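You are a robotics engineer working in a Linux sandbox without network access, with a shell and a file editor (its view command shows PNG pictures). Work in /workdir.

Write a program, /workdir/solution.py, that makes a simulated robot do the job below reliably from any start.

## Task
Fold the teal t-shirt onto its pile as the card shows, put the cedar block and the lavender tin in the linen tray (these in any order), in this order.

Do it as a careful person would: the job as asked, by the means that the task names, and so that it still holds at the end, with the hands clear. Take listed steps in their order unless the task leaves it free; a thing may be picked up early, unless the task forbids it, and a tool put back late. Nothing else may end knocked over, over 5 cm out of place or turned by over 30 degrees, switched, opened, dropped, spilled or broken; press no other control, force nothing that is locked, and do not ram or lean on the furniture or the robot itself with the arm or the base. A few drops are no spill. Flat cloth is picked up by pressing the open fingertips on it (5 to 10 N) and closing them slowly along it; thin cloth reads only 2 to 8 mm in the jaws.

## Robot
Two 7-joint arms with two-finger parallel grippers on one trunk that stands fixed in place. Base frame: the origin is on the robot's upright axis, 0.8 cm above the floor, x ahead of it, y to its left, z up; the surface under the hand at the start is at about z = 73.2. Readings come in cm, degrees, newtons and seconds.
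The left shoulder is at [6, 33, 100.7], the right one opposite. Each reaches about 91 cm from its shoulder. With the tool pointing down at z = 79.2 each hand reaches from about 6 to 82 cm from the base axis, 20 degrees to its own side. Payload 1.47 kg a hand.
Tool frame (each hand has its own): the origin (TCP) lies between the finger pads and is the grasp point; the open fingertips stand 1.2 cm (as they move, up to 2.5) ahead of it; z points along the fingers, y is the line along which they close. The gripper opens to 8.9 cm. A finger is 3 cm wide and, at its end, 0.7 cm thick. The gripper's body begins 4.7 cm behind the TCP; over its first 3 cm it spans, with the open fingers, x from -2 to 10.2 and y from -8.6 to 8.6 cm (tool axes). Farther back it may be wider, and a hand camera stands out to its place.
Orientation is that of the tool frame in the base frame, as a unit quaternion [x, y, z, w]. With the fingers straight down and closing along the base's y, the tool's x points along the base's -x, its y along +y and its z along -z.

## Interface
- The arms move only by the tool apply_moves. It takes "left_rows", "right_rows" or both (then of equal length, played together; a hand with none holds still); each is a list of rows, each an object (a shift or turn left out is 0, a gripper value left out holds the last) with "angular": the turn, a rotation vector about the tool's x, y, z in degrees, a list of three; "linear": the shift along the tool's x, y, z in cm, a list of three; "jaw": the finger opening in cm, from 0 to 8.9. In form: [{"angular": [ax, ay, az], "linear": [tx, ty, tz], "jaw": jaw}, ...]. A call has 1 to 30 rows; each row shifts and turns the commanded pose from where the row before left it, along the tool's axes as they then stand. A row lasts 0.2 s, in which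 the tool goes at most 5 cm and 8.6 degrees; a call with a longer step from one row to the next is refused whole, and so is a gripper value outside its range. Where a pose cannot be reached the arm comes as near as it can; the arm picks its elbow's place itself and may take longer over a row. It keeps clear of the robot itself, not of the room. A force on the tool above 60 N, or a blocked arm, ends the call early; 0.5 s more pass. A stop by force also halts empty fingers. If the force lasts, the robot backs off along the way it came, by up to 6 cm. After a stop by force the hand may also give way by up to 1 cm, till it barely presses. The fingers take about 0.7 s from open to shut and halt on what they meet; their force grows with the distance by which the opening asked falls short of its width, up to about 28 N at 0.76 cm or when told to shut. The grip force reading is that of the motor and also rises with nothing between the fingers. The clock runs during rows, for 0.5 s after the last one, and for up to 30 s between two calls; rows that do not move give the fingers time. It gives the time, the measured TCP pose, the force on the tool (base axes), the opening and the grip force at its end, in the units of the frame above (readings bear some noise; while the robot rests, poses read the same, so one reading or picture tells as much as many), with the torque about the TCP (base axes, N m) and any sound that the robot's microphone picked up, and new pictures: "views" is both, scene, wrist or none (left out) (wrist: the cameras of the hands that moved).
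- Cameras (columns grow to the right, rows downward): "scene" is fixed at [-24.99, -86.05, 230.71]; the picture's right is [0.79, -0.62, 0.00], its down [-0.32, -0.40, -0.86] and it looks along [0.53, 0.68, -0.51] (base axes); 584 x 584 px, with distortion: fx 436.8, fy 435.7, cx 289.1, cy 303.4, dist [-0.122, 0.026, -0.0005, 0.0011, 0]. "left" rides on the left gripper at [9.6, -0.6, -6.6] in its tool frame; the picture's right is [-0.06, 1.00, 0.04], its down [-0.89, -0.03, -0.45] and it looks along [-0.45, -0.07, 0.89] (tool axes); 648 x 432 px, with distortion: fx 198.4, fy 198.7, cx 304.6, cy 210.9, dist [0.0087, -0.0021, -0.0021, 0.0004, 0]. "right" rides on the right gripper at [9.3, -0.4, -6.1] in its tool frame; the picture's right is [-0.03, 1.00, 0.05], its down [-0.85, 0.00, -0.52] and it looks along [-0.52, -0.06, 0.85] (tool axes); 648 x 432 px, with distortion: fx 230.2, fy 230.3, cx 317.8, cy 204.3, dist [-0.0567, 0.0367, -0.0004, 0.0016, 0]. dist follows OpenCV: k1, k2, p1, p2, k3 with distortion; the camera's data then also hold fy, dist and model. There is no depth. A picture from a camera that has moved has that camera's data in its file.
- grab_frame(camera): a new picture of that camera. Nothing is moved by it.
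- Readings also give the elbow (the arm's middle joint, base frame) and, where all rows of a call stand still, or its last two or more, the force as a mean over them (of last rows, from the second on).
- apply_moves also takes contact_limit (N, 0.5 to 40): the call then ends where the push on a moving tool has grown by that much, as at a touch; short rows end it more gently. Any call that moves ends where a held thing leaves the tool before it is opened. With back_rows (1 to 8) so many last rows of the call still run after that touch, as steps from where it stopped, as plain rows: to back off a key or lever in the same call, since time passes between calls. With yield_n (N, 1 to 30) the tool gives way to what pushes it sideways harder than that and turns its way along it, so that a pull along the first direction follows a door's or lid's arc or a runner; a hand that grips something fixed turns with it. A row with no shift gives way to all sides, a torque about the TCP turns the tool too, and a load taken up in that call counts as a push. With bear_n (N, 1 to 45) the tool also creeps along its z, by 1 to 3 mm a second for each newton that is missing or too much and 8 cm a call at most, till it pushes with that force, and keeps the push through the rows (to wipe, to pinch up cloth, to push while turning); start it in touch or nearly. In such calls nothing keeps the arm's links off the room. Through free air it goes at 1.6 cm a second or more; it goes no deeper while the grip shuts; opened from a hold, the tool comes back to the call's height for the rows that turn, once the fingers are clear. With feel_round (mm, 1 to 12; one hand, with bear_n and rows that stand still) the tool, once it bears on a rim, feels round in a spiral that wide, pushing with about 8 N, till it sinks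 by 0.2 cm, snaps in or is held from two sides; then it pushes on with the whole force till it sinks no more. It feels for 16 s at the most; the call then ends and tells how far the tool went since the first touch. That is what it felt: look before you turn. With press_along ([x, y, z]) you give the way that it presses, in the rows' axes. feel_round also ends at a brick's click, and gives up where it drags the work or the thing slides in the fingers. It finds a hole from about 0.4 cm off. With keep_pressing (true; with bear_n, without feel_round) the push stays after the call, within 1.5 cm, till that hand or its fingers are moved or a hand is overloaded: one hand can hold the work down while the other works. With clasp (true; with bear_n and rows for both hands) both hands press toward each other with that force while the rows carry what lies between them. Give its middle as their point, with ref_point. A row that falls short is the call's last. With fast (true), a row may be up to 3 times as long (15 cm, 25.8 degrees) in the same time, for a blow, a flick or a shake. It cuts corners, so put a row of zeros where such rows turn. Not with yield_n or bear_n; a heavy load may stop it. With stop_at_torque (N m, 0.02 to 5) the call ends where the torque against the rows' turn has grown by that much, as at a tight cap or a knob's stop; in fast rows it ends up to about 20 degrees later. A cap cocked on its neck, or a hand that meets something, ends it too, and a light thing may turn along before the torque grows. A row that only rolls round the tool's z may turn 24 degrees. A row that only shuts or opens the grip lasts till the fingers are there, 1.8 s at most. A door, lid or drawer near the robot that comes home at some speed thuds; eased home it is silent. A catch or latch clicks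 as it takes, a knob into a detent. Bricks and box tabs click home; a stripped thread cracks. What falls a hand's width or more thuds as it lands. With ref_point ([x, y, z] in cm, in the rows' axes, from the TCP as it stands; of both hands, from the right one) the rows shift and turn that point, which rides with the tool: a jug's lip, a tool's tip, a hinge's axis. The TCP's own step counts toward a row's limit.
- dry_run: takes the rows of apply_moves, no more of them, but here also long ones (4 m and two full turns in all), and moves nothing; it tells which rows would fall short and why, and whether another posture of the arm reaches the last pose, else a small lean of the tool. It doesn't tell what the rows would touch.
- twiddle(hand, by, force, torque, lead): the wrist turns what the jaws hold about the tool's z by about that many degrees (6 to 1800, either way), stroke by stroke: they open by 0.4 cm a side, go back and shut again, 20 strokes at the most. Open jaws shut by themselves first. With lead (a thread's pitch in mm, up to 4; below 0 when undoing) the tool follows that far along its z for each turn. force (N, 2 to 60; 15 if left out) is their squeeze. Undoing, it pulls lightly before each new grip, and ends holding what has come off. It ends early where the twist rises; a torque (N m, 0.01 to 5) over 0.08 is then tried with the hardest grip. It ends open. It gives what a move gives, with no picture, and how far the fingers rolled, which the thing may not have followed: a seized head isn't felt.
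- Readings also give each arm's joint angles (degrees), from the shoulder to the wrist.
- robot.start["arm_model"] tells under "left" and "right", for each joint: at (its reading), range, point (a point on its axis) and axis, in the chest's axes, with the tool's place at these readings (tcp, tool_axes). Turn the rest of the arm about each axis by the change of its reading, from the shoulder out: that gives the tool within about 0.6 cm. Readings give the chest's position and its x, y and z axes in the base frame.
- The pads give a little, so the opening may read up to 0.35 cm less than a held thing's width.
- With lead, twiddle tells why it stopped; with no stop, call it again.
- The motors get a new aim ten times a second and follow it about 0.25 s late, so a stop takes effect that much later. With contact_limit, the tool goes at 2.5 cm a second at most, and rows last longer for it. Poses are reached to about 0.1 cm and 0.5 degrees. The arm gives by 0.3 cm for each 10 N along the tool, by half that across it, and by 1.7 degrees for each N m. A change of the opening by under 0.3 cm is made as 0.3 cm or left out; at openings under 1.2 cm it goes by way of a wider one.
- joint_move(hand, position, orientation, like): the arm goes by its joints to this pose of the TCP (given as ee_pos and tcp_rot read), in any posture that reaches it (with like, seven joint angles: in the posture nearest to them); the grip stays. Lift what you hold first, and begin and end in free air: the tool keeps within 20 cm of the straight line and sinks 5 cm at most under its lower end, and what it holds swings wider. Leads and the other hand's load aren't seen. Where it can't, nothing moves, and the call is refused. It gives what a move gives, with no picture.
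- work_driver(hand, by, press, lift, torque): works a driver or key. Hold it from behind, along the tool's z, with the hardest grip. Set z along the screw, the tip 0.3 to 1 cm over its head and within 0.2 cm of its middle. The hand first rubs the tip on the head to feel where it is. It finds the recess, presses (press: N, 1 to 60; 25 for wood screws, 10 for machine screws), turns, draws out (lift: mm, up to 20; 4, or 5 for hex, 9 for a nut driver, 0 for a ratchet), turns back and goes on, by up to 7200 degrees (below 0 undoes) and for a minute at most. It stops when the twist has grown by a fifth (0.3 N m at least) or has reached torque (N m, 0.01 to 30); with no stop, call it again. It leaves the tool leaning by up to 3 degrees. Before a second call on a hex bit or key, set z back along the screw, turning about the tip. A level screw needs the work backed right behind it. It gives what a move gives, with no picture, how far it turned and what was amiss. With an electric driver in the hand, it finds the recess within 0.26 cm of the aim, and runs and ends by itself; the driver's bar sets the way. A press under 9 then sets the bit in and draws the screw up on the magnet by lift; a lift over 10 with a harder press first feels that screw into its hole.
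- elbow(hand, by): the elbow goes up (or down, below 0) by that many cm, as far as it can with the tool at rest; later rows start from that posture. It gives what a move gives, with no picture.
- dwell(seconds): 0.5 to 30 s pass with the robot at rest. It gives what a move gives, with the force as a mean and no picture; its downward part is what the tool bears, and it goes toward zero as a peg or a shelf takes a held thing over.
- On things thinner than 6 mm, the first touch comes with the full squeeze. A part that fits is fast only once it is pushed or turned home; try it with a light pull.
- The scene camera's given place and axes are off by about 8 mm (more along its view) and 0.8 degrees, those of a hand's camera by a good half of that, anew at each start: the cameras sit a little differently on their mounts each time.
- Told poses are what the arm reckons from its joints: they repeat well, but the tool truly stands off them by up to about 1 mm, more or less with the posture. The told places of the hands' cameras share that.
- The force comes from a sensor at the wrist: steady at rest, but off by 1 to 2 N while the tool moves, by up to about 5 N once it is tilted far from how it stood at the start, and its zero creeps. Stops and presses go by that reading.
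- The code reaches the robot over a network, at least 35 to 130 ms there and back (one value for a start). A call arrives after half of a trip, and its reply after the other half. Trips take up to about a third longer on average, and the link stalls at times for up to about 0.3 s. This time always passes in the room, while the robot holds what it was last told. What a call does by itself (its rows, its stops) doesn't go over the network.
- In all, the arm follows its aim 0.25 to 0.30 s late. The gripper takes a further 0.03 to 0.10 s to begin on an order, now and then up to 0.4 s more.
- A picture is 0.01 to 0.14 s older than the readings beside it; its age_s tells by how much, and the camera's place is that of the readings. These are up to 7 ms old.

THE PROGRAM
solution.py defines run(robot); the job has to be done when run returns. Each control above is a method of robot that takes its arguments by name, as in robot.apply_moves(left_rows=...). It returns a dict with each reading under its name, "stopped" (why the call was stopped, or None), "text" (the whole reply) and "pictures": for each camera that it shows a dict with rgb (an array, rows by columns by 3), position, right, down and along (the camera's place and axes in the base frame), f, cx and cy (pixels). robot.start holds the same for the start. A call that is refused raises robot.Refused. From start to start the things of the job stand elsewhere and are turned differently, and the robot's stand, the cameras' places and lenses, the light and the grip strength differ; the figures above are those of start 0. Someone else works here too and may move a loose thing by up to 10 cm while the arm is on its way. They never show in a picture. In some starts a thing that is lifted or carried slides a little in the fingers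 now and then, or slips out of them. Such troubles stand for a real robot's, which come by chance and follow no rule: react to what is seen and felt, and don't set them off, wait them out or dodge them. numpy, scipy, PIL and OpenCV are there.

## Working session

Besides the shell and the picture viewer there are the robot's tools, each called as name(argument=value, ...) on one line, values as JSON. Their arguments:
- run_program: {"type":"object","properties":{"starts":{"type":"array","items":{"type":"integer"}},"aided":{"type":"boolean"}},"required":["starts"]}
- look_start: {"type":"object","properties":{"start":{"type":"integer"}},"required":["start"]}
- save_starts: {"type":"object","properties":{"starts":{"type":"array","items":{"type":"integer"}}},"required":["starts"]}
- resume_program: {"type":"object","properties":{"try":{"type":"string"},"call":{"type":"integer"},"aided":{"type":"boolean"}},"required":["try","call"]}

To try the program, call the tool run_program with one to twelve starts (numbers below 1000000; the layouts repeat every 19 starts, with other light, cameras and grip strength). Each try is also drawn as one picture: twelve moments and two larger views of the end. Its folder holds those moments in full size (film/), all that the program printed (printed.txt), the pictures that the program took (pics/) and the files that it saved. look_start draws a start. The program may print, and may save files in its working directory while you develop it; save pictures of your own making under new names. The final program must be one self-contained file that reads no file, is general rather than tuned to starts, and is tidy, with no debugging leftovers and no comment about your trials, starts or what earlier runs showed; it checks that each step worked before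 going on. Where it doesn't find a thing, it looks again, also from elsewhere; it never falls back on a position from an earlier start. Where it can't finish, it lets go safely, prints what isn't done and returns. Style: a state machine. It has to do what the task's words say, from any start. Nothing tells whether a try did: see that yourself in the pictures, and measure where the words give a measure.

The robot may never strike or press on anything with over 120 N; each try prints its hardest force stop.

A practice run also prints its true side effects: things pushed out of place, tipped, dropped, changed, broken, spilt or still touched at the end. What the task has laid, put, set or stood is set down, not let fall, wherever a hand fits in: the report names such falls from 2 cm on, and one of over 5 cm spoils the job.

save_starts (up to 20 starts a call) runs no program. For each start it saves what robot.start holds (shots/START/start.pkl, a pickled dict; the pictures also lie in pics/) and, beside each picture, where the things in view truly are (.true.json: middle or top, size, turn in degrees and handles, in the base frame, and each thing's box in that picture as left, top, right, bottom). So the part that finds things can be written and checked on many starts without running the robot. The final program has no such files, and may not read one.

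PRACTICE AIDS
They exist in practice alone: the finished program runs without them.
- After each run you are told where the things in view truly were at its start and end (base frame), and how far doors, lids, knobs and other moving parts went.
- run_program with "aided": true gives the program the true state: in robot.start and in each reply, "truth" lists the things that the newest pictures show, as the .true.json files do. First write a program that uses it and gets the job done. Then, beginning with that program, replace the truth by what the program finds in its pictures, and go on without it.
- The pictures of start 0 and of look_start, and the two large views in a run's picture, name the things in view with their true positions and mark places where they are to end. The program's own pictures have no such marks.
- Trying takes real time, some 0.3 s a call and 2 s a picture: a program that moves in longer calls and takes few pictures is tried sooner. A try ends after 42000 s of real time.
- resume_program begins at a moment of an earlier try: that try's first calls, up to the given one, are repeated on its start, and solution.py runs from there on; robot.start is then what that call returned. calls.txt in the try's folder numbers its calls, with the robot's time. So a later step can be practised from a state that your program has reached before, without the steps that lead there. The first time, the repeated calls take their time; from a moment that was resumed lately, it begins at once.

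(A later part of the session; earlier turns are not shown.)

View /workdir/view/a.png

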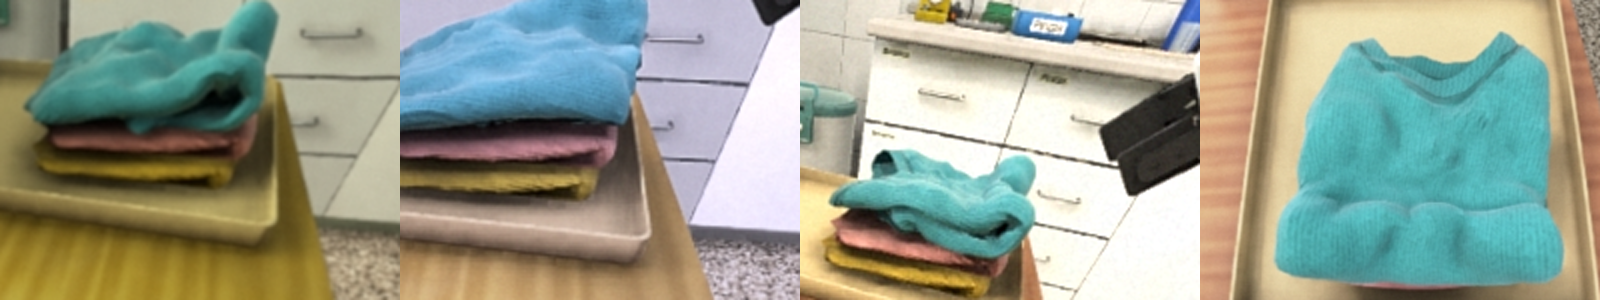

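```bash
cd /workdir; wc -l src/*.py; cat src/a_base.py
```

```text
  274 src/a_base.py
  253 src/b_eyes.py
  151 src/c_shirt.py
  234 src/d_job.py
  344 src/e_fold.py
  115 src/f_things.py
   34 src/z_dev.py
 1405 total
"""Folds the teal t-shirt onto its pile, then puts the cedar block and the lavender tin in the tray.

Lengths are in cm, angles in degrees and places in the base frame. Poses of a hand are those of its
fingertips. The job is a state machine (class Job): each state looks, acts and names the next state.
"""
from collections import Counter, namedtuple
import os, pickle, time, re  #D

import cv2
import numpy as np
from scipy import ndimage
from scipy.optimize import least_squares, minimize
from scipy.spatial.transform import Rotation

HANDS = ("left", "right")
SIDE = {"left": 1, "right": -1}
OTHER = {"left": "right", "right": "left"}
UP = np.array([0.0, 0.0, 1.0])
WIDE = 8.9                  # the jaws' widest opening
FINGER_HALF_WIDTH = 1.45
FINGER_LENGTH = 2.5         # from the TCP to the tips of nearly shut fingers
CAMERA_MOUNT = np.array([9.5, 0.0, -6.4])
CAMERA_DOWN_TILT = 29       # the tilt at which a hand's camera looks straight down
EASY_STRETCH = 61.0
FULL_STRETCH = 64.0
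ELBOW_UP = [20, -10, 0, 120, 0, 45, 0]
ROUGH_TABLE_Z = 73.7
T0 = time.time()  #D
START = int(os.getcwd().split('start')[-1].split('_')[0]) if 'start' in os.getcwd() else -1  #D
np.set_printoptions(precision=1, suppress=True, linewidth=200)  #D
KEPT = [0]  #D
def keep(name, thing):  #D
    KEPT[0] += 1; print('  keep', KEPT[0], name)  #D
    import __main__  #D
    for k, v in list(globals().items()):  #D
        if isinstance(v, type) and v.__module__ == '<run_path>': v.__module__ = '__main__'; setattr(__main__, k, v)  #D
    if START >= 0: pickle.dump(thing, open(f'k{KEPT[0]:03d}_{name}.pkl', 'wb'))  #D


class Hitch(Exception):
    """A step did not go as planned."""


# ---------------------------------------------------------------- geometry

def turn(axis, degrees):
    return Rotation.from_euler(axis, degrees, degrees=True).as_matrix()


def heading(degrees):
    return np.array([np.cos(np.radians(degrees)), np.sin(np.radians(degrees))])


def bearing(vector):
    return float(np.degrees(np.arctan2(vector[1], vector[0])))


def wrap(degrees, period=360.0):
    return (degrees + period / 2) % period - period / 2


def length(vector):
    return float(np.linalg.norm(vector))


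def unit(vector):
    return np.asarray(vector, float) / max(length(vector), 1e-9)


def at(xy, z):
    return np.array([xy[0], xy[1], z], float)


def blend(axes, other, share):
    """The orientation that lies this share of the way from one to the other."""
    return axes @ Rotation.from_rotvec(Rotation.from_matrix(axes.T @ other).as_rotvec() * share).as_matrix()


class Frame:
    """A level frame with coordinates (ahead, left)."""

    def __init__(self, origin, yaw):
        self.origin = np.array(origin[:2], float)
        self.yaw = float(yaw)
        self.axes = np.array([heading(yaw), heading(yaw + 90)])
        self.ahead, self.left = self.axes

    def world(self, local):
        return self.origin + np.asarray(local, float) @ self.axes

    def local(self, world):
        return (np.asarray(world, float)[..., :2] - self.origin) @ self.axes.T


# ---------------------------------------------------------------- the arms

Goal = namedtuple("Goal", "tip axes jaw", defaults=(None, None, None))


def aim(yaw, tilt):
    """Tool axes with the fingers tilted from straight down toward yaw, and the camera on that side."""
    return turn("z", yaw) @ turn("y", -tilt) @ np.diag([1.0, -1.0, -1.0])


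def level(yaw, pitch, side):
    """Tool axes with one finger over the other, heading toward yaw and pitched down; the camera is on this side."""
    return aim(yaw, 90 - pitch) @ turn("z", -90 * side)


def tip_offset(axes):
    """From the TCP to the lowest edge of the fingertips."""
    return axes @ [-FINGER_HALF_WIDTH * np.clip(axes[2, 0] / 0.4, -1, 1), 0, FINGER_LENGTH]


def shoulder(hand):
    return np.array([6.0, 33.0 * SIDE[hand], 100.7])


def outward(hand, place):
    """The bearing of a place from a hand's shoulder."""
    return bearing(np.asarray(place)[:2] - shoulder(hand)[:2])


def stretch(hand, tip, axes):
    """How far the upper arm and the forearm have to span for this pose."""
    wrist = tip - tip_offset(axes) - 24.7 * axes[:, 2] - shoulder(hand)
    along = wrist @ axes[:, 2]
    return float(np.hypot(along, np.sqrt(max(wrist @ wrist - along ** 2, 0)) - 7.6))


def reaching(hand, tip, yaw, least=0, most=65):
    """The axes of this yaw with the least tilt at which the hand reaches the place with ease."""
    choices = [aim(yaw, tilt) for tilt in np.arange(least, most + 1, 2.5)]
    spans = np.array([stretch(hand, tip, axes) for axes in choices])
    return choices[int(np.argmax(spans <= max(EASY_STRETCH, spans.min() + 0.5)))]


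def leaning(axes, toward, degrees):
    """These axes with the fingers swung toward a bearing."""
    return Rotation.from_rotvec(at(heading(toward - 90), 0) * degrees, degrees=True).as_matrix() @ axes


def within_reach(hand, goal, limit=FULL_STRETCH):
    """The goal with the fingers swung outward, and then drawn in, as far as the arm's length demands."""
    tip, axes = goal.tip, goal.axes
    while stretch(hand, tip, axes) > limit:
        swung = leaning(axes, outward(hand, tip), 2)
        if swung[2, 2] < -0.4 and stretch(hand, tip, swung) < stretch(hand, tip, axes) - 0.1:
            axes = swung
        else:
            tip = tip - at(0.3 * heading(outward(hand, tip)), 0)
    return Goal(tip, axes, goal.jaw)


def camera_at(place, yaw=0, tilt=CAMERA_DOWN_TILT):
    """The goal that brings a hand's camera to this place, with the fingers out of the way."""
    axes = aim(yaw, tilt)
    return Goal(np.asarray(place, float) - axes @ CAMERA_MOUNT + tip_offset(axes), axes, WIDE)


class Leg:
    """A straight move of one or both hands to their goals; with ramp the jaws move evenly along it."""

    def __init__(self, goals, rows=1, step=4.8, ramp=False):
        self.goals, self.rows, self.step, self.ramp = goals, rows, step, ramp


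class Arms:
    """Moves the hands through legs and keeps the newest readings."""

    def __init__(self, robot):
        self.robot = robot
        self.reply = robot.start
        self.jaw = dict.fromkeys(HANDS, WIDE)
        self.sunk = dict.fromkeys(HANDS, 0.0)   # how far a pressing hand's aim lies under its place

    def axes(self, hand):
        return Rotation.from_quat(self.reply[hand + "_tcp_rot"]).as_matrix()

    def tip(self, hand):
        return np.array(self.reply[hand + "_ee_pos"], float) + tip_offset(self.axes(hand))

    def gap(self, hand):
        return float(self.reply[hand + "_finger_gap"])

    def joints(self, hand):
        return np.array(self.reply[hand + "_joint angles"], float)

    def force(self, hand):
        return np.array(self.reply[hand + "_force"], float)

    def _tracks(self, legs, coarse=False):
        """For each hand that the legs name, its poses row by row, from where it is aimed now."""
        tracks = {hand: [Goal(self.tip(hand) - self.sunk[hand] * UP, self.axes(hand), self.jaw[hand])]
                  for hand in HANDS if any(hand in leg.goals for leg in legs)}
        for leg in legs:
            count, ends = leg.rows, {}
            for hand, track in tracks.items():
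                now = track[-1]
                end = Goal(*(old if new is None else new for old, new in zip(now, leg.goals.get(hand, Goal()))))
                end = within_reach(hand, end)
                angle = Rotation.from_matrix(now.axes.T @ end.axes).magnitude()
                count = max(count, int(np.ceil(max((length(end.tip - now.tip) + 6 * angle) / leg.step,
                                                   np.degrees(angle) / 8.4))))
                ends[hand] = now, end
            count = 1 if coarse else count
            for hand, (now, end) in ends.items():
                for share in np.arange(1, count + 1) / count:
                    jaw = now.jaw + (end.jaw - now.jaw) * share if leg.ramp else end.jaw
                    tracks[hand].append(Goal(now.tip + (end.tip - now.tip) * share,
                                             blend(now.axes, end.axes, share), jaw))
        return tracks

    @staticmethod
    def _rows(track):
        rows = []
        for now, then in zip(track, track[1:]):
            shift = (then.tip - tip_offset(then.axes)) - (now.tip - tip_offset(now.axes))
            row = {"linear": (now.axes.T @ shift).tolist(),
                   "angular": Rotation.from_matrix(now.axes.T @ then.axes).as_rotvec(degrees=True).tolist()}
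            if then.jaw != now.jaw:
                row["jaw"] = float(np.clip(then.jaw, 0, WIDE))
            rows.append(row)
        return rows

    def move(self, *legs, **options):
        """Plays the legs. Tells whether a touch that was asked for ended them; any other stop is a hitch."""
        tracks = self._tracks(legs)
        count = len(next(iter(tracks.values()))) - 1
        t = self.reply['time_s']  #D
        for first in range(0, count, 30):
            parts = {hand: track[first:first + 31] for hand, track in tracks.items()}
            try:
                self.reply = self.robot.apply_moves(
                    **{hand + "_rows": self._rows(part) for hand, part in parts.items()}, **options)
            except self.robot.Refused as refusal:
                raise Hitch(f"a move was refused: {refusal}") from refusal
            self.show(count, t)  #D
            for hand, part in parts.items():
                self.jaw[hand] = part[-1].jaw
                self.sunk[hand] = 0.4 if "bear_n" in options else 0.0
            if self.reply["stopped"] and "contact_limit" in options:
                return True
            if self.reply["stopped"] or "out of reach" in self.reply["text"]:
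                raise Hitch(self.reply["stopped"] or "a pose was out of reach")
        return False

    def can_move(self, *legs):
        """Whether the arms reach every pose of these legs without meeting each other."""
        rows = {hand + "_rows": self._rows(track) for hand, track in self._tracks(legs, coarse=True).items()}
        try:
            text = self.robot.dry_run(**rows)["text"]
            if 'fall short' in text: print('  dry n', re.sub(r'hand would fall short: row [0-9, ]*|\(1 is at the shoulder\)', '', text).replace('\n', ' ')[:250])  #D
            return "fall short" not in text
        except self.robot.Refused:
            return False

    def show(self, count, t):  #D
        import inspect; L = self.reply; f = inspect.currentframe().f_back.f_back  #D
        print(f"  {f.f_code.co_name} n{count} dt{L['time_s']-t:.1f} t{L['time_s']:.0f} r{time.time()-T0:.0f}", *[f"| {h[0]} {self.tip(h)} F{length(self.force(h)):.0f} {self.gap(h)} q{self.joints(h).astype(int)}" for h in HANDS], 'STOP ' + L['stopped'][:70] if L['stopped'] else '')  #D
        for l in L['text'].split('\n'):  #D
            if not l.startswith(('time_s', 'left_', 'right_', 'chest', 'head pan', 'stopped', 'left joints', 'right joints', 'pictures')): print('     !', l[:220])  #D
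    def swing(self, hand, goal, like=ELBOW_UP):
        """Brings an arm to a goal by its joints, in the posture that leaves it the most room."""
        try:
            self.reply = self.robot.joint_move(
                hand=hand, position=(goal.tip - tip_offset(goal.axes)).tolist(),
                orientation=Rotation.from_matrix(goal.axes).as_quat().tolist(), like=like)
        except self.robot.Refused as refusal:
            raise Hitch(f"a move by the joints was refused: {refusal}") from refusal
        self.sunk[hand] = 0.0
        self.show(0, 0)  #D
```

```bash
cd /workdir; cat src/b_eyes.py
```

```text
# ---------------------------------------------------------------- pictures

class Patch:
    """A rectangle of a frame, seen from above as an image whose top is ahead."""

    def __init__(self, frame, ahead, left, scale):
        self.frame, self.scale = frame, scale
        self.corner = np.array([ahead[1], left[1]], float)
        self.shape = (int((ahead[1] - ahead[0]) * scale), int((left[1] - left[0]) * scale))
        self.places = self.world(np.stack(np.meshgrid(np.arange(self.shape[1]), np.arange(self.shape[0])), -1))

    @classmethod
    def around(cls, place, radius, scale, yaw=0):
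        return cls(Frame(place, yaw), (-radius, radius), (-radius, radius), scale)

    def world(self, pixels):
        return self.frame.world(self.corner - np.asarray(pixels, float)[..., ::-1] / self.scale)

    def pixels(self, world):
        return ((self.corner - self.frame.local(world)) * self.scale)[..., ::-1]

    def sample(self, image, world):
        pixels = self.pixels(world)
        values = ndimage.map_coordinates(np.asarray(image, np.float32), pixels.reshape(-1, 2).T[::-1], order=1)
        return values.reshape(pixels.shape[:-1])

    def blobs(self, mask, least):
        """The connected parts of a mask of at least this area, largest first."""
        count, labels, stats, _ = cv2.connectedComponentsWithStats(mask.astype(np.uint8))
        order = sorted(range(1, count), key=lambda index: -stats[index, cv2.CC_STAT_AREA])
        return [labels == index for index in order if stats[index, cv2.CC_STAT_AREA] >= least * self.scale ** 2]

    def outline(self, mask):
        contours, _ = cv2.findContours(mask.astype(np.uint8), cv2.RETR_EXTERNAL, cv2.CHAIN_APPROX_NONE)
        return self.world(max(contours, key=cv2.contourArea)[:, 0])

    def depth(self, mask):
        """How far inside the mask each pixel lies; below zero outside it."""
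        inside, outside = (cv2.distanceTransform(part.astype(np.uint8), cv2.DIST_L2, 5) for part in (mask, ~mask))
        return np.where(mask, inside - 0.5, 0.5 - outside) / self.scale


class View:
    """A picture with its camera's place, set right by the error (shift, turn) of that camera's mount."""

    def __init__(self, picture, error=np.zeros(6), white=np.ones(3)):
        told = np.array([picture["right"], picture["down"], picture["along"]], float).T
        self.position = np.array(picture["position"], float) + told @ error[:3]
        self.axes = told @ Rotation.from_rotvec(error[3:], degrees=True).as_matrix()
        self.focal = np.array([picture["f"], picture.get("fy", picture["f"])], float)
        self.centre = np.array([picture["cx"], picture["cy"]], float)
        self.distortion = np.array(picture.get("dist", np.zeros(5)), float)
        self.rgb, self.white = np.asarray(picture["rgb"], np.uint8), white

    def project(self, points):
        local = (points - self.position) @ self.axes
        x, y = (local[..., axis] / np.maximum(local[..., 2], 1e-3) for axis in (0, 1))
        k1, k2, p1, p2, k3 = self.distortion
        r2 = x * x + y * y
        gain = 1 + r2 * (k1 + r2 * (k2 + r2 * k3))
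        pixels = np.stack([x * gain + 2 * p1 * x * y + p2 * (r2 + 2 * x * x),
                           y * gain + p1 * (r2 + 2 * y * y) + 2 * p2 * x * y], -1) * self.focal + self.centre
        pixels[(r2 > 9) | (1 + r2 * (3 * k1 + r2 * (5 * k2 + 7 * r2 * k3)) < 0.1)] = -1e4
        return pixels

    def rays(self, pixels):
        """The directions of these pixels in the camera's own axes."""
        lens = np.array([[self.focal[0], 0, self.centre[0]], [0, self.focal[1], self.centre[1]], [0, 0, 1]])
        flat = cv2.undistortPointsIter(np.array(pixels, float).reshape(-1, 1, 2), lens, self.distortion,
                                       None, None, (3, 40, 1e-6)).reshape(-1, 2)
        rays = np.column_stack([flat, np.ones(len(flat))])
        return rays / np.linalg.norm(rays, axis=1, keepdims=True)

    def top(self, patch, z):
        """The patch at this height in true colours; black where the picture does not show it."""
        pixels = self.project(np.dstack([patch.places, np.full(patch.shape, z)])).astype(np.float32)
        image = cv2.remap(self.rgb, pixels, None, cv2.INTER_CUBIC, borderMode=cv2.BORDER_REPLICATE)
        seen = np.all((pixels >= 0) & (pixels <= np.array(self.rgb.shape[1::-1]) - 1), axis=-1)
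        levels = np.arange(256.0)[:, None, None]
        balance = levels / self.white ** (1 - (levels / 255) ** 10)      # what is overexposed stays so
        return cv2.LUT(image, balance.astype(np.float32)) * seen[..., None]


def colour_cast(picture):
    """A camera's colour cast, from the grey floor in the lower half of a picture."""
    rgb = cv2.blur(np.asarray(picture["rgb"], np.uint8), (7, 7))
    floor = rgb[len(rgb) // 2:].reshape(-1, 3).astype(float)
    floor = floor[(floor.min(axis=1) > 50) & (floor.max(axis=1) < 245)]
    return np.median(floor / floor.mean(axis=1, keepdims=True), axis=0) if len(floor) else np.ones(3)


def mount_errors(shots):
    """The errors of the cameras' mounts at which the rays to the same spots in several pictures meet."""
    sift = cv2.SIFT_create(1500, contrastThreshold=0.015, enable_precise_upscale=True)
    features = []
    for _, picture in shots:
        view = View(picture)
        spots, marks = sift.detectAndCompute(cv2.cvtColor(view.rgb, cv2.COLOR_RGB2GRAY), None)
        features.append((view.rays([spot.pt for spot in spots]), marks))
    pairs = np.array([(i, j, *features[i][0][best.queryIdx], *features[j][0][best.trainIdx])
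                      for i in range(len(shots)) for j in range(i)
                      for best, second in cv2.BFMatcher().knnMatch(features[i][1], features[j][1], 2)
                      if best.distance < 0.8 * second.distance])
    first, second = pairs[:, :2].astype(int).T

    def meeting(errors):
        """By how many pixels the rays of each pair miss each other, and how far off and how high they meet."""
        views = [View(picture, errors.reshape(2, 6)[HANDS.index(hand)]) for hand, picture in shots]
        axes, origins = np.array([view.axes for view in views]), np.array([view.position for view in views])
        one = np.einsum("nij,nj->ni", axes[first], pairs[:, 2:5])
        two = np.einsum("nij,nj->ni", axes[second], pairs[:, 5:8])
        base, normal = origins[second] - origins[first], np.cross(one, two)
        miss = (base * normal).sum(1) / np.sqrt((np.cross(base, one) ** 2 + np.cross(base, two) ** 2).sum(1))
        distance = (np.cross(base, two) * normal).sum(1) / ((normal ** 2).sum(1) + 1e-9)
        return 230 * miss, distance, origins[first, 2] + one[:, 2] * distance

    errors = np.zeros(12)
    for limit, scale in ((12, 2), (1.5, 0.3)):
        miss, distance, height = meeting(errors)
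        sound = (np.abs(miss) < limit) & (distance > 15) & (height > -15)
        weight = np.where(height[sound] > ROUGH_TABLE_Z - 10, 1.0, 0.3)
        errors = least_squares(lambda trial: np.concatenate([meeting(trial)[0][sound] * weight, 0.8 * trial]),
                               errors, loss="soft_l1", f_scale=scale, max_nfev=15).x
    return dict(zip(HANDS, errors.reshape(2, 6)))


# ---------------------------------------------------------------- finding things

def coloured(image, hue, spread, saturation):
    hsv = cv2.cvtColor(cv2.GaussianBlur(image, (0, 0), 1.0), cv2.COLOR_RGB2HSV)
    return (np.abs(wrap(hsv[..., 0] - hue)) < spread) & (hsv[..., 1] > saturation) & (hsv[..., 2] > 25)


def is_teal(image):
    return coloured(image, 178, 37, 0.22)


def is_wood(image):
    return coloured(image, 45, 45, 0.13) & (image[..., 0] > 90)


def is_pink(image):
    return coloured(image, 345, 35, 0.09)


def box_of(points):
    """The frame (long side ahead) and the size of the least rectangle round these points."""
    centre, size, yaw = cv2.minAreaRect(np.asarray(points, np.float32))
    return Frame(centre, yaw if size[0] >= size[1] else yaw + 90), np.sort(size)[::-1]


def strongest_step(patch, image, origin, yaw, offsets, half_length, enough=np.inf):
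    """Among lines across this heading, the offset and size of the image's greatest rise, or its first great enough."""
    grid = np.stack(np.meshgrid(offsets, np.linspace(-half_length, half_length, 40), indexing="ij"), -1)
    frame = Frame(origin, yaw)
    rise = patch.sample(image, frame.world(grid + [0.25, 0])) - patch.sample(image, frame.world(grid - [0.25, 0]))
    steps = np.sort(rise, axis=1)[:, 6:-6].mean(axis=1)
    if steps.max() > enough:
        steps = steps[offsets < offsets[np.argmax(steps > enough)] + 0.7]
    return float(offsets[np.argmax(steps)]), float(steps.max())


def find_table_edge(views, z):
    """A frame on the table's near edge that heads across the table."""
    patch = Patch(Frame((0, 0), 0), (25, 75), (-40, 40), 4)
    tops = [view.top(patch, z) for view in views]
    warmth = cv2.GaussianBlur(sum((top[..., 0] - top[..., 2]) / (top[..., 0] + 30) for top in tops), (0, 0), 1.5)
    yaw, (offset, _) = max(((yaw, strongest_step(patch, warmth, (0, 0), yaw, np.arange(35, 65, 0.25), 28))
                            for yaw in np.arange(-20, 20.1, 0.5)), key=lambda found: found[1][1])
    return Frame(offset * heading(yaw), yaw)


Pile = namedtuple("Pile", "frame size top")       # the frame heads toward the collar
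Tray = namedtuple("Tray", "frame width")          # the frame is at the far wall and heads out of the tray
Thing = namedtuple("Thing", "frame size")         # the frame heads along the long side


def find_pile(view, patch, top, yaw):
    """The pile whose top is at this height; its collar is at the end that shows seams."""
    image = view.top(patch, top - 0.7)
    blobs = patch.blobs(ndimage.binary_opening(ndimage.binary_fill_holes(is_pink(image)), iterations=2), 150)
    blobs = [blob for blob in blobs if box_of(patch.outline(blob))[1][0] < 24]
    if not blobs:
        return None
    mask = ndimage.binary_fill_holes(blobs[0])
    points = patch.places[mask][::7]
    middle = points.mean(axis=0)
    frame = max((Frame(middle, yaw + off) for off in np.arange(-30, 30.1, 0.5)),
                key=lambda trial: patch.sample(mask, trial.world(trial.local(points) * [1, -1])).sum())
    outline = frame.local(patch.outline(mask))
    frame = Frame(frame.world((outline.min(axis=0) + outline.max(axis=0)) / 2), frame.yaw)
    grey = cv2.GaussianBlur(image.mean(axis=2), (0, 0), 1.5)
    end = np.stack(np.meshgrid(np.arange(1.5, 6.5, 0.2), np.arange(-2.5, 2.6, 0.5)), -1)
    seams = [np.abs(np.diff(patch.sample(grey, frame.world(way * end)).mean(axis=0), 2)).sum() for way in (1, -1)]
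    return Pile(Frame(frame.origin, frame.yaw + 180 * (seams[1] > 1.5 * seams[0])), np.ptp(outline, axis=0), top)


def find_tray(view, z, pile):
    """The tray round the pile, by the step from its shaded inner walls to its bright rim."""
    ahead = wrap(pile.frame.yaw, 180)
    floor = pile.frame.origin + 9 * heading(ahead)
    patch = Patch.around(floor, 22, 8)
    brightness = np.log(view.top(patch, z + 2.2)[..., 1] + 20)

    def walls(yaw, ways):
        return np.array([strongest_step(patch, brightness, floor, yaw + way, np.arange(8, 17, 0.1), 8, 0.08)
                         for way in ways]).T

    yaw = max(ahead + np.arange(-10, 10.1, 0.5), key=lambda trial: walls(trial, (90, -90))[1].sum())
    (far, left, right), steps = walls(yaw, (0, 90, -90))
    if steps.min() < 0.04:
        return None
    return Tray(Frame(Frame(floor, yaw).world([far, (left - right) / 2]), yaw), left + right)


def find_tin(view, patch, z, allowed):
    """The tin is a small compact patch of lavender, or of white where the light glares on its lid."""
    top = view.top(patch, z + 1.4)
    red, green, blue = cv2.split(cv2.GaussianBlur(top, (0, 0), 1.0))
    lavender = coloured(top, 275, 35, 0.15)
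    for mask in lavender | (blue > 0.96 * green) & (red > 0.93 * green) & (red > 130), lavender:
        for blob in patch.blobs(ndimage.binary_opening(ndimage.binary_fill_holes(mask & allowed), iterations=2), 8):
            centre, radius = cv2.minEnclosingCircle(patch.outline(blob).astype(np.float32))
            ring = centre + (radius + 1) * np.array([heading(angle) for angle in range(0, 360, 10)])
            compact = blob.sum() > 1.7 * (radius * patch.scale) ** 2
            if 1.8 < radius < 4.2 and compact and patch.sample(blue < 0.93 * red, ring).mean() > 0.65:
                return Thing(Frame(centre, 0), np.full(2, 2 * radius))
    return None


def find_block(view, patch, z, allowed):
    """The block is the sharp-edged oblong that is redder than the wood round it."""
    top = view.top(patch, z + 1.4)
    smooth = cv2.GaussianBlur(top, (0, 0), 0.12 * patch.scale) + 10
    redness = np.log(smooth[..., 0] / smooth[..., 1]) - 0.3 * np.log(smooth[..., 1])
    warm = coloured(top, 25, 45, 0.1) & allowed
    if not warm.any():
        return None
    found, best = None, 0.03
    for level in np.median(redness[warm]) + np.arange(0.03, 0.5, 0.025):
        mask = ndimage.binary_opening((redness > level) & warm, iterations=max(1, int(0.3 * patch.scale)))
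        for blob in patch.blobs(mask, 8):
            frame, size = box_of(patch.outline(blob))
            filled = ndimage.binary_fill_holes(blob).sum() / patch.scale ** 2 / np.prod(size + 1 / patch.scale)
            if 4.5 < size[0] < 8.5 and 1.6 < size[1] < 5.2 and filled > 0.75:
                depth = patch.depth(blob)
                inner, outer = (depth > 0) & (depth < 0.5), (depth < 0) & (depth > -0.5)
                score = (np.median(redness[inner]) - np.percentile(redness[outer], 70)) * filled ** 3
                if score > best and warm[outer].mean() > 0.6:
                    found, best = Thing(frame, size), score
    return found
```

```bash
cd /workdir; cat src/c_shirt.py
```

```text
# ---------------------------------------------------------------- the shirt

# The shirt's outline as (from the hem toward the collar, from its middle line).
HALF_OUTLINE = np.array([(0, 13.3), (20.5, 13.3), (19, 17), (26, 21.2), (27, 20.5), (32.1, 10.8), (34.1, 6),
                         (35.3, 4.6), (34.4, 1.8)])
NECK = np.array([31.0, 0])
OUTLINE = np.vstack([HALF_OUTLINE, HALF_OUTLINE[::-1] * [1, -1]])
PATTERN = Patch(Frame((0, 0), 0), (-12, 48), (-34, 34), 4)
PATTERN_MASK = cv2.fillPoly(np.zeros(PATTERN.shape, np.uint8), [PATTERN.pixels(OUTLINE).round().astype(int)], 1) > 0
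PATTERN_DEPTH = PATTERN.depth(PATTERN_MASK) - 0.125
PATTERN_RIM = PATTERN.outline(PATTERN_MASK)[::4]
PATTERN_MIDDLE = PATTERN.places[PATTERN_MASK].mean(axis=0)
SHIRT_AREA = cv2.contourArea(OUTLINE.astype(np.float32))

Oblong = namedtuple("Oblong", "frame size filled")


class Cloth:
    """The teal cloth as seen from above: what some view shows as teal and none as bare table."""

    def __init__(self, views, patch, z):
        tops = [view.top(patch, z) for view in views]
        mask = np.any([is_teal(top) for top in tops], axis=0) & ~np.any([is_wood(top) for top in tops], axis=0)
        blobs = patch.blobs(mask, 25)
        if not blobs:
            raise Hitch("the shirt is not in view")
        self.views, self.patch, self.z = views, patch, z
        self.mask = ndimage.binary_fill_holes(blobs[0])
        self.points = patch.places[self.mask]
        self.middle = self.points.mean(axis=0)
        self.area = len(self.points) / patch.scale ** 2
        self.rim = patch.outline(self.mask)
        self._depth = patch.depth(self.mask)

    def depth(self, places):
        return self.patch.sample(self._depth + 20, places) - 20

    def corner(self, near, out, radius=3.5):
        """Of the cloth near a place, the point that lies farthest in this direction."""
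        distance = np.linalg.norm(self.points - near, axis=1)
        close = self.points[distance < max(radius, distance.min() + 2)]
        return close[close @ out > (close @ out).max() - 0.25].mean(axis=0)

    def way_out(self, place, radius=5):
        """The direction in which the cloth points at this place of its rim."""
        points = self.points[::7]
        return unit(place - points[np.linalg.norm(points - place, axis=1) < radius].mean(axis=0))

    def pointedness(self, places):
        """How good a tip the rim makes at each of these places: sharp, but with enough cloth to pinch."""
        ring = 3 * np.array([heading(angle) for angle in range(0, 360, 10)])
        flesh = np.array([self.depth(place - 2.7 * self.way_out(place)) for place in places])
        return (self.depth(places[:, None] + ring) < 0).mean(axis=1) - 0.5 * (flesh < 0.6)

    def edge(self, inside, out):
        """Where the cloth ends on the way from a place inside it in this direction."""
        line = inside + np.arange(0, 45, 0.05)[:, None] * out
        return line[np.argmax(self.depth(line) < 0)]

    def oblong(self, yaw):
        """The rectangle that the cloth fills best, heading within 45 degrees of this yaw."""
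        points = self.points[::5]
        frame = min((Frame(self.middle, trial) for trial in yaw + np.arange(-45, 45, 0.5)),
                    key=lambda trial: np.prod(np.mean(trial.local(points) ** 4, axis=0)))
        rim = frame.local(self.rim)
        size = np.ptp(rim, axis=0)
        return Oblong(Frame(frame.world(rim.min(axis=0) + size / 2), frame.yaw), size, self.area / np.prod(size))


def pattern_depth(points):
    return PATTERN.sample(PATTERN_DEPTH + 15, points) - 15


class Lie:
    """How the shirt lies: its frame (x, y, yaw) and the line (bearing, offset) beyond which it is folded over."""

    def __init__(self, values):
        self.values = np.array(values, float)
        self.frame = Frame(values[:2], values[2])
        self.normal, self.offset = heading(values[3]), values[4]

    def beyond(self, points):
        return (np.asarray(points) - PATTERN_MIDDLE) @ self.normal - self.offset

    def opposite(self, points):
        return points - 2 * self.beyond(points)[..., None] * self.normal

    def place(self, points):
        """Where these points of the pattern lie on the table."""
        return self.frame.world(points - 2 * np.maximum(self.beyond(points), 0)[..., None] * self.normal)

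    def depth(self, places):
        points = self.frame.local(places)
        return np.minimum(-self.beyond(points), np.maximum(pattern_depth(points), pattern_depth(self.opposite(points))))

    def by_larger_part(self):
        """The same lie, told so that the smaller part is the one that is folded over."""
        if self.offset >= 0:
            return self
        hem, collar = self.frame.world(self.opposite(np.array([(0.0, 0), (1, 0)])))
        return Lie((*hem, bearing(collar - hem), 180 - self.values[3], -self.offset))

    def is_bare(self, point):
        """Whether the fold leaves this point of the pattern clear of the other part."""
        return abs(self.beyond(point)) > 1.5 and pattern_depth(self.opposite(point)) < -2.0

    def gaps(self, cloth):
        """How far the cloth's rim is from this outline, and how far the pattern sticks out of the cloth."""
        return np.concatenate([self.depth(cloth.rim[::5]), np.minimum(cloth.depth(self.place(PATTERN_RIM)), 0)])


def fit_lie(cloth, folded):
    """The flat, or the once folded, lie that fits the cloth best, and the mean gap between their outlines."""
    folds = [(angle, offset) for angle in range(0, 360, 15) for offset in (1, 4, 8, 12)] if folded else [(0, 99)]
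    yaws = np.arange(0, 360, 12)
    rims = np.array([Frame(cloth.middle, yaw).local(cloth.rim[::12]) for yaw in yaws])
    grid = PATTERN.places[::6, ::6]
    guesses = []
    for fold in folds:
        lie = Lie((0, 0, 0, *fold))
        covered = grid[lie.depth(grid) > 0]
        middle = covered.mean(axis=0)
        misfits = np.abs(lie.depth(rims + middle)).mean(axis=1) + abs(len(covered) * 2.25 - cloth.area) / 200
        guesses += [(misfits[i], (*(cloth.middle - Frame((0, 0), yaws[i]).world(middle)), yaws[i], *fold))
                    for i in np.argsort(misfits)[:2]]

    def gaps(values):
        return Lie(values).gaps(cloth)

    def slopes(values):
        return np.column_stack([(gaps(values + step) - gaps(values - step)) / 0.4 for step in 0.2 * np.eye(5)])

    best = min((least_squares(gaps, values, slopes, loss="cauchy", f_scale=0.8, x_scale=[1, 1, 3, 3, 1], max_nfev=12)
                for _, values in sorted(guesses)[:8]), key=lambda fit: fit.cost)
    return Lie(best.x).by_larger_part(), float(np.abs(best.fun).mean())


def shows_front(cloth, lie):
    """Whether the deep seam of the front's neckline shows, on the side that is away from the fold."""
    angles = np.radians(np.linspace(32, 70, 18)) * (1 if lie.normal[1] < 0 else -1)
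    spokes = np.column_stack([-np.cos(angles), np.sin(angles)])
    centres = np.stack(np.meshgrid(np.arange(33.6, 35.3, 0.1), np.arange(-1.2, 1.3, 0.15)), -1).reshape(-1, 1, 2)
    patch = Patch.around(lie.place(NECK), 10, 10)
    for view in cloth.views:
        shade = cv2.GaussianBlur(np.log(view.top(patch, cloth.z).mean(axis=2) + 10), (0, 0), 1.0)
        inner, seam, outer = (patch.sample(shade, lie.place(centres + radius * spokes)) for radius in (4.85, 5.4, 5.95))
        if np.percentile(np.minimum(inner, outer) - seam, 25, axis=1).max() > 0.04:
            return True
    return False
```

```bash
cd /workdir; cat src/d_job.py
```

```text
# ---------------------------------------------------------------- the job

Grip = namedtuple("Grip", "place axes out")   # out: the way to the cloth's edge, where the moving finger starts
HEM_CORNER = np.array([0.0, 13.3]), unit([-1, 1])     # a point of the outline and the way out there
CUFF = np.array([26.3, 21.0]), unit([0.2, 1])
CUFF_HOLD = np.array([25.7, 19.2])
HEM_HOLD = np.array([1.3, 11.5])
CUFF_LOOP, HEM_LOOP = 1.8, 2.5      # what cloth takes up when it is laid against the way that it leaves the fingers
SKEW = 20                   # how far the closing line may be off the way to the edge
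POSTURES = (35, 20), (52, 20), (60, 35)
HANG_AHEAD = 37.0           # how far from the table's edge the hanging shirt is let down
NEAR_FOLD = 3.0             # and how far from it the first crease lies
HALF_WIDTH = 7.6
SLACK = 0.5                 # what a crease's round takes from the width
FOLDED_LENGTH = 18.0
FINDERS = {"lavender tin": find_tin, "cedar block": find_block}
PILE_HEIGHT = 4.4
TRAY_FLOOR = 0.4
STOW_TILT = 32              # keeps the hand clear of both the pile and the card
CARRY_HEIGHT = 4.2          # of the fingertips, so that what they hold just clears the tray's rim
BITE = 2.7
HEM_BITE = 1.8
HEM_INSET = 2.2
EDGE_BITE = 3.5
EDGE_LEAN = 0
LAY_ROLL = 45
EDGE = -90
FORCE = None  #D
ARC = 0.85
PULL = 12
END_LEAN = 0
HEM_TILT = 15
HEM_WIDEN = 0.2
TURN_JAWS = 5.0, 8.0
HEM_AHEAD = 3.8
LEFT_ASKEW, HEM_ASIDE = 17, 5
TURN_SKEW, TURN_TILT = 30, 20


def grip_axes(hand, tip, closing, least=0, skew=0):
    """Axes within reach at which the fingers close along this bearing, give or take the skew, or as nearly as can be."""
    easy = outward(hand, tip) - 10 * SIDE[hand]
    off = wrap(closing + 90 - easy, 180)
    off -= np.clip(off, -skew, skew)
    for share in np.linspace(1, 0, 11):
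        axes = reaching(hand, tip, easy + off * share, least)
        if stretch(hand, tip, axes) < FULL_STRETCH - 1.5:
            break
    return axes


def finger_toward(axes, way):
    """The level direction of the finger that lies this way; zero if neither does."""
    share = axes[:2, 1] @ unit(way)
    return axes[:2, 1] * np.sign(share) * (abs(share) > 0.4)


def mirrored(point, line):
    along = unit(line[1] - line[0])
    return 2 * (line[0] + along * ((point - line[0]) @ along)) - point


def first(choices, complaint):
    for choice in choices:
        if choice is not None:
            return choice
    raise Hitch(complaint)


class Job:
    def __init__(self, robot):
        self.robot, self.arms = robot, Arms(robot)
        self.errors = dict.fromkeys(HANDS, np.zeros(6))
        self.casts = dict.fromkeys(HANDS, np.ones(3))
        self.z = ROUGH_TABLE_Z
        self.work = Frame((48, 0), 0)       # on the table's near edge, in the middle of the free room
        self.table = self.pile = self.tray = None
        self.cloth = self.lie = self.face_down = self.oblong = None
        self.folds = 0
        self.things, self.stowed = {}, {}
        self.wanted = self.carrier = None

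    # ------------------------------------------------------------ looking

    def spot(self, ahead, left, height):
        """A place over the free part of the table, measured from the middle of its near edge."""
        return at(self.work.world([ahead, left]), self.z + height)

    def view(self, hand):
        return View(self.robot.grab_frame(camera=hand)["pictures"][hand], self.errors[hand], self.casts[hand])

    def look(self, goals, hands=None):
        self.arms.move(Leg(goals), Leg({}))
        return [self.view(hand) for hand in hands or goals]

    def parked(self, hand):
        return camera_at([52, self.work.origin[1] / 2 + 40 * SIDE[hand], self.z + 36])

    def unwind(self, hand):
        """Brings an arm back to its roomy posture if its joints have wound up."""
        if np.abs(self.arms.joints(hand)[[0, 2, 4]]).max() > 70:
            self.arms.swing(hand, self.parked(hand))

    def lift_hands(self):
        low = {hand: self.arms.tip(hand) for hand in HANDS if self.arms.tip(hand)[2] < self.z + 14}
        if low:
            self.arms.move(Leg({hand: Goal(at(tip[:2] + [0, 4 * SIDE[hand]], self.z + 15)) for hand, tip in low.items()}))
        for hand in HANDS:
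            self.unwind(hand)

    def look_down(self, place, height):
        """A view from above this place, by the nearer hand."""
        hand = "left" if place[1] > 0 else "right"
        self.lift_hands()
        view, = self.look({hand: camera_at(at(place, self.z + height), self.work.yaw),
                           OTHER[hand]: self.parked(OTHER[hand])}, [hand])
        keep('down', ([view], self.work, self.z, self.arms.reply.get('truth')))  #D
        return view

    def seek(self, name, finder, near, farther=()):
        """Looks from above this place, then from round about it and from farther places, till the finder succeeds."""
        places = [near + shift for shift in np.array([(0, 0), (-7, 5), (5, -7)])] + list(farther)
        return first((finder(self.look_down(place, 32)) for place in places), f"the {name} was not found")

    def seek_thing(self, name):
        def finder(view):
            places = self.table.places
            return FINDERS[name](view, self.table, self.z, (self.work.local(places)[..., 0] > 0.5) & ~self.in_tray(places, -2.5))

        near = self.things[name].frame.origin - [8, 0] if name in self.things else self.work.world([5, 25])
        self.things[name] = self.seek(name, finder, near, self.work.world([(12, 48), (28, 25), (12, 0), (28, -10)]))

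    def in_tray(self, places, margin=0.0):
        ahead, left = np.moveaxis(self.tray.frame.local(places), -1, 0)
        return (ahead < margin) & (np.abs(left) < self.tray.width / 2 + margin)

    def look_at_pile(self):
        def finder(view):
            pile = find_pile(view, Patch.around(self.pile.frame.origin, 22, 8), self.pile.top, self.work.yaw)
            tray = pile and find_tray(view, self.z, pile)
            return tray and (pile, tray)

        pile, self.tray = self.seek("pile in its tray", finder, self.pile.frame.origin + 3 * self.work.ahead)
        yaw = pile.frame.yaw + np.clip(wrap(self.tray.frame.yaw - pile.frame.yaw, 180), -3, 3)
        self.pile = pile._replace(frame=Frame(pile.frame.origin, yaw))

    def look_at_cloth(self):
        self.lift_hands()
        views = self.look({hand: camera_at(self.spot(11, 14 * SIDE[hand], 43), self.work.yaw, 38) for hand in HANDS})
        keep('cloth', (views, self.work, self.z + .35 * self.folds, self.arms.reply.get('truth')))  #D
        return Cloth(views, self.table, self.z + 0.3 + 0.35 * self.folds)

    def touch(self, hand, place, z):
        """The height of the surface at this place, which is at about z."""
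        axes = reaching(hand, at(place, z), outward(hand, place) / 2)
        self.arms.move(Leg({hand: Goal(at(place, z + 12), axes, 2.0)}), Leg({hand: Goal(at(place, z + 2.5))}))
        if not self.arms.move(Leg({hand: Goal(at(place, z - 3))}, step=0.25), contact_limit=3):
            raise Hitch("no surface was felt")
        self.arms.move(Leg({hand: Goal()}, rows=5), bear_n=2, press_along=(axes.T @ -UP).tolist())
        height = self.arms.tip(hand)[2]
        self.arms.move(Leg({hand: Goal(at(place, z + 12))}))
        return height

    # ------------------------------------------------------------ handling cloth

    def approach(self, grips, opening=4.0):
        """The legs that bring the open fingers down on the cloth."""
        starts = {hand: at(grip.place + finger_toward(grip.axes, grip.out) * (opening - 0.4) / 2,
                           self.z + 0.7 + abs(grip.axes[2, 1]) * (opening / 2 + 0.7)) for hand, grip in grips.items()}
        return [Leg({hand: Goal(starts[hand] + 6 * UP, grips[hand].axes, opening) for hand in grips}),
                Leg({hand: Goal(starts[hand]) for hand in grips}, rows=3)]

    def pinch(self, grips, opening=4.0):
        """Presses the open fingertips on the cloth and shuts them; tells whether each hand then holds cloth."""
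        self.arms.move(*self.approach(grips, opening))
        down = unit(sum(grip.axes.T @ -UP for grip in grips.values()))
        shut = {hand: Goal(at(grip.place, self.arms.tip(hand)[2] - abs(grip.axes[2, 1]) * (opening - 1) / 2) + 0.01,
                           None, 0.0) for hand, grip in grips.items()}
        self.arms.move(Leg({}, rows=3), Leg(shut, rows=5, ramp=True), bear_n=6, press_along=down.tolist())
        return self.holding(grips)

    def take(self, grips, opening):
        if not self.pinch(grips, opening):
            raise Hitch("a pinch took no cloth")

    def holding(self, hands):
        return all(0.06 < self.arms.gap(hand) < 2.5 for hand in hands)

    def carry(self, hands, *legs, **options):
        self.arms.move(*legs, **options)
        if not self.holding(hands):
            raise Hitch("the cloth is not in the fingers")

    def let_go(self, ways, sweep=2.0):
        """Opens the fingers toward the cloth's edge, strokes the pinched bit out that way and lifts."""
        opened, swept, lifted = {}, {}, {}
        for hand, way in ways.items():
            tip = self.arms.tip(hand) + at(1.3 * finger_toward(self.arms.axes(hand), way), 0)
            opened[hand] = Goal(tip + 0.05 * UP, None, 3.0)
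            swept[hand] = Goal(tip + at(sweep * way, 0.3))
            lifted[hand] = Goal(tip + at(1.25 * sweep * way, 6))
        self.arms.move(Leg(opened, rows=3, ramp=True), Leg(swept, rows=2), Leg(lifted))

    def carried(self, hand, tip, least=30):
        return Goal(tip, reaching(hand, tip, outward(hand, tip) - 10 * SIDE[hand], least, 80))

    def both(self, ahead, left, height, span, yaw=0.0):
        """Goals for the two hands that hold the cloth between them, across a heading."""
        goals = {}
        for hand in HANDS:
            way = SIDE[hand] * heading(yaw + 90)
            tip = self.spot(*(np.array([ahead, left]) + way * span / 2), height)
            goals[hand] = self.carried(hand, tip, 30 - 25 * way[0])
        return goals

    def tip_grip(self, hand, cloth, tip, bite=BITE, least=0):
        out = cloth.way_out(tip)
        place = tip - bite * out
        return Grip(place, grip_axes(hand, at(place, self.z), bearing(out), least), out)

    def arc(self, grips, ends, rest):
        """The legs that carry pinched cloth over to the end grips, at this height over the table."""
        count = max(8, int(max(length(ends[hand].place - grips[hand].place) for hand in grips) / 2.5))
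        legs = []
        for angle in np.linspace(0, np.pi, count + 1)[1:]:
            share, goals = (1 - np.cos(angle)) / 2, {}
            for hand, grip in grips.items():
                way = ends[hand].place - grip.place
                height = 0.5 + (rest - 0.5) * share + ARC * length(way) / 2 * np.sin(angle)
                goals[hand] = Goal(at(grip.place + way * share, self.z + height),
                                   blend(grip.axes, ends[hand].axes, share), 0.0)
            legs.append(Leg(goals))
        return legs
```

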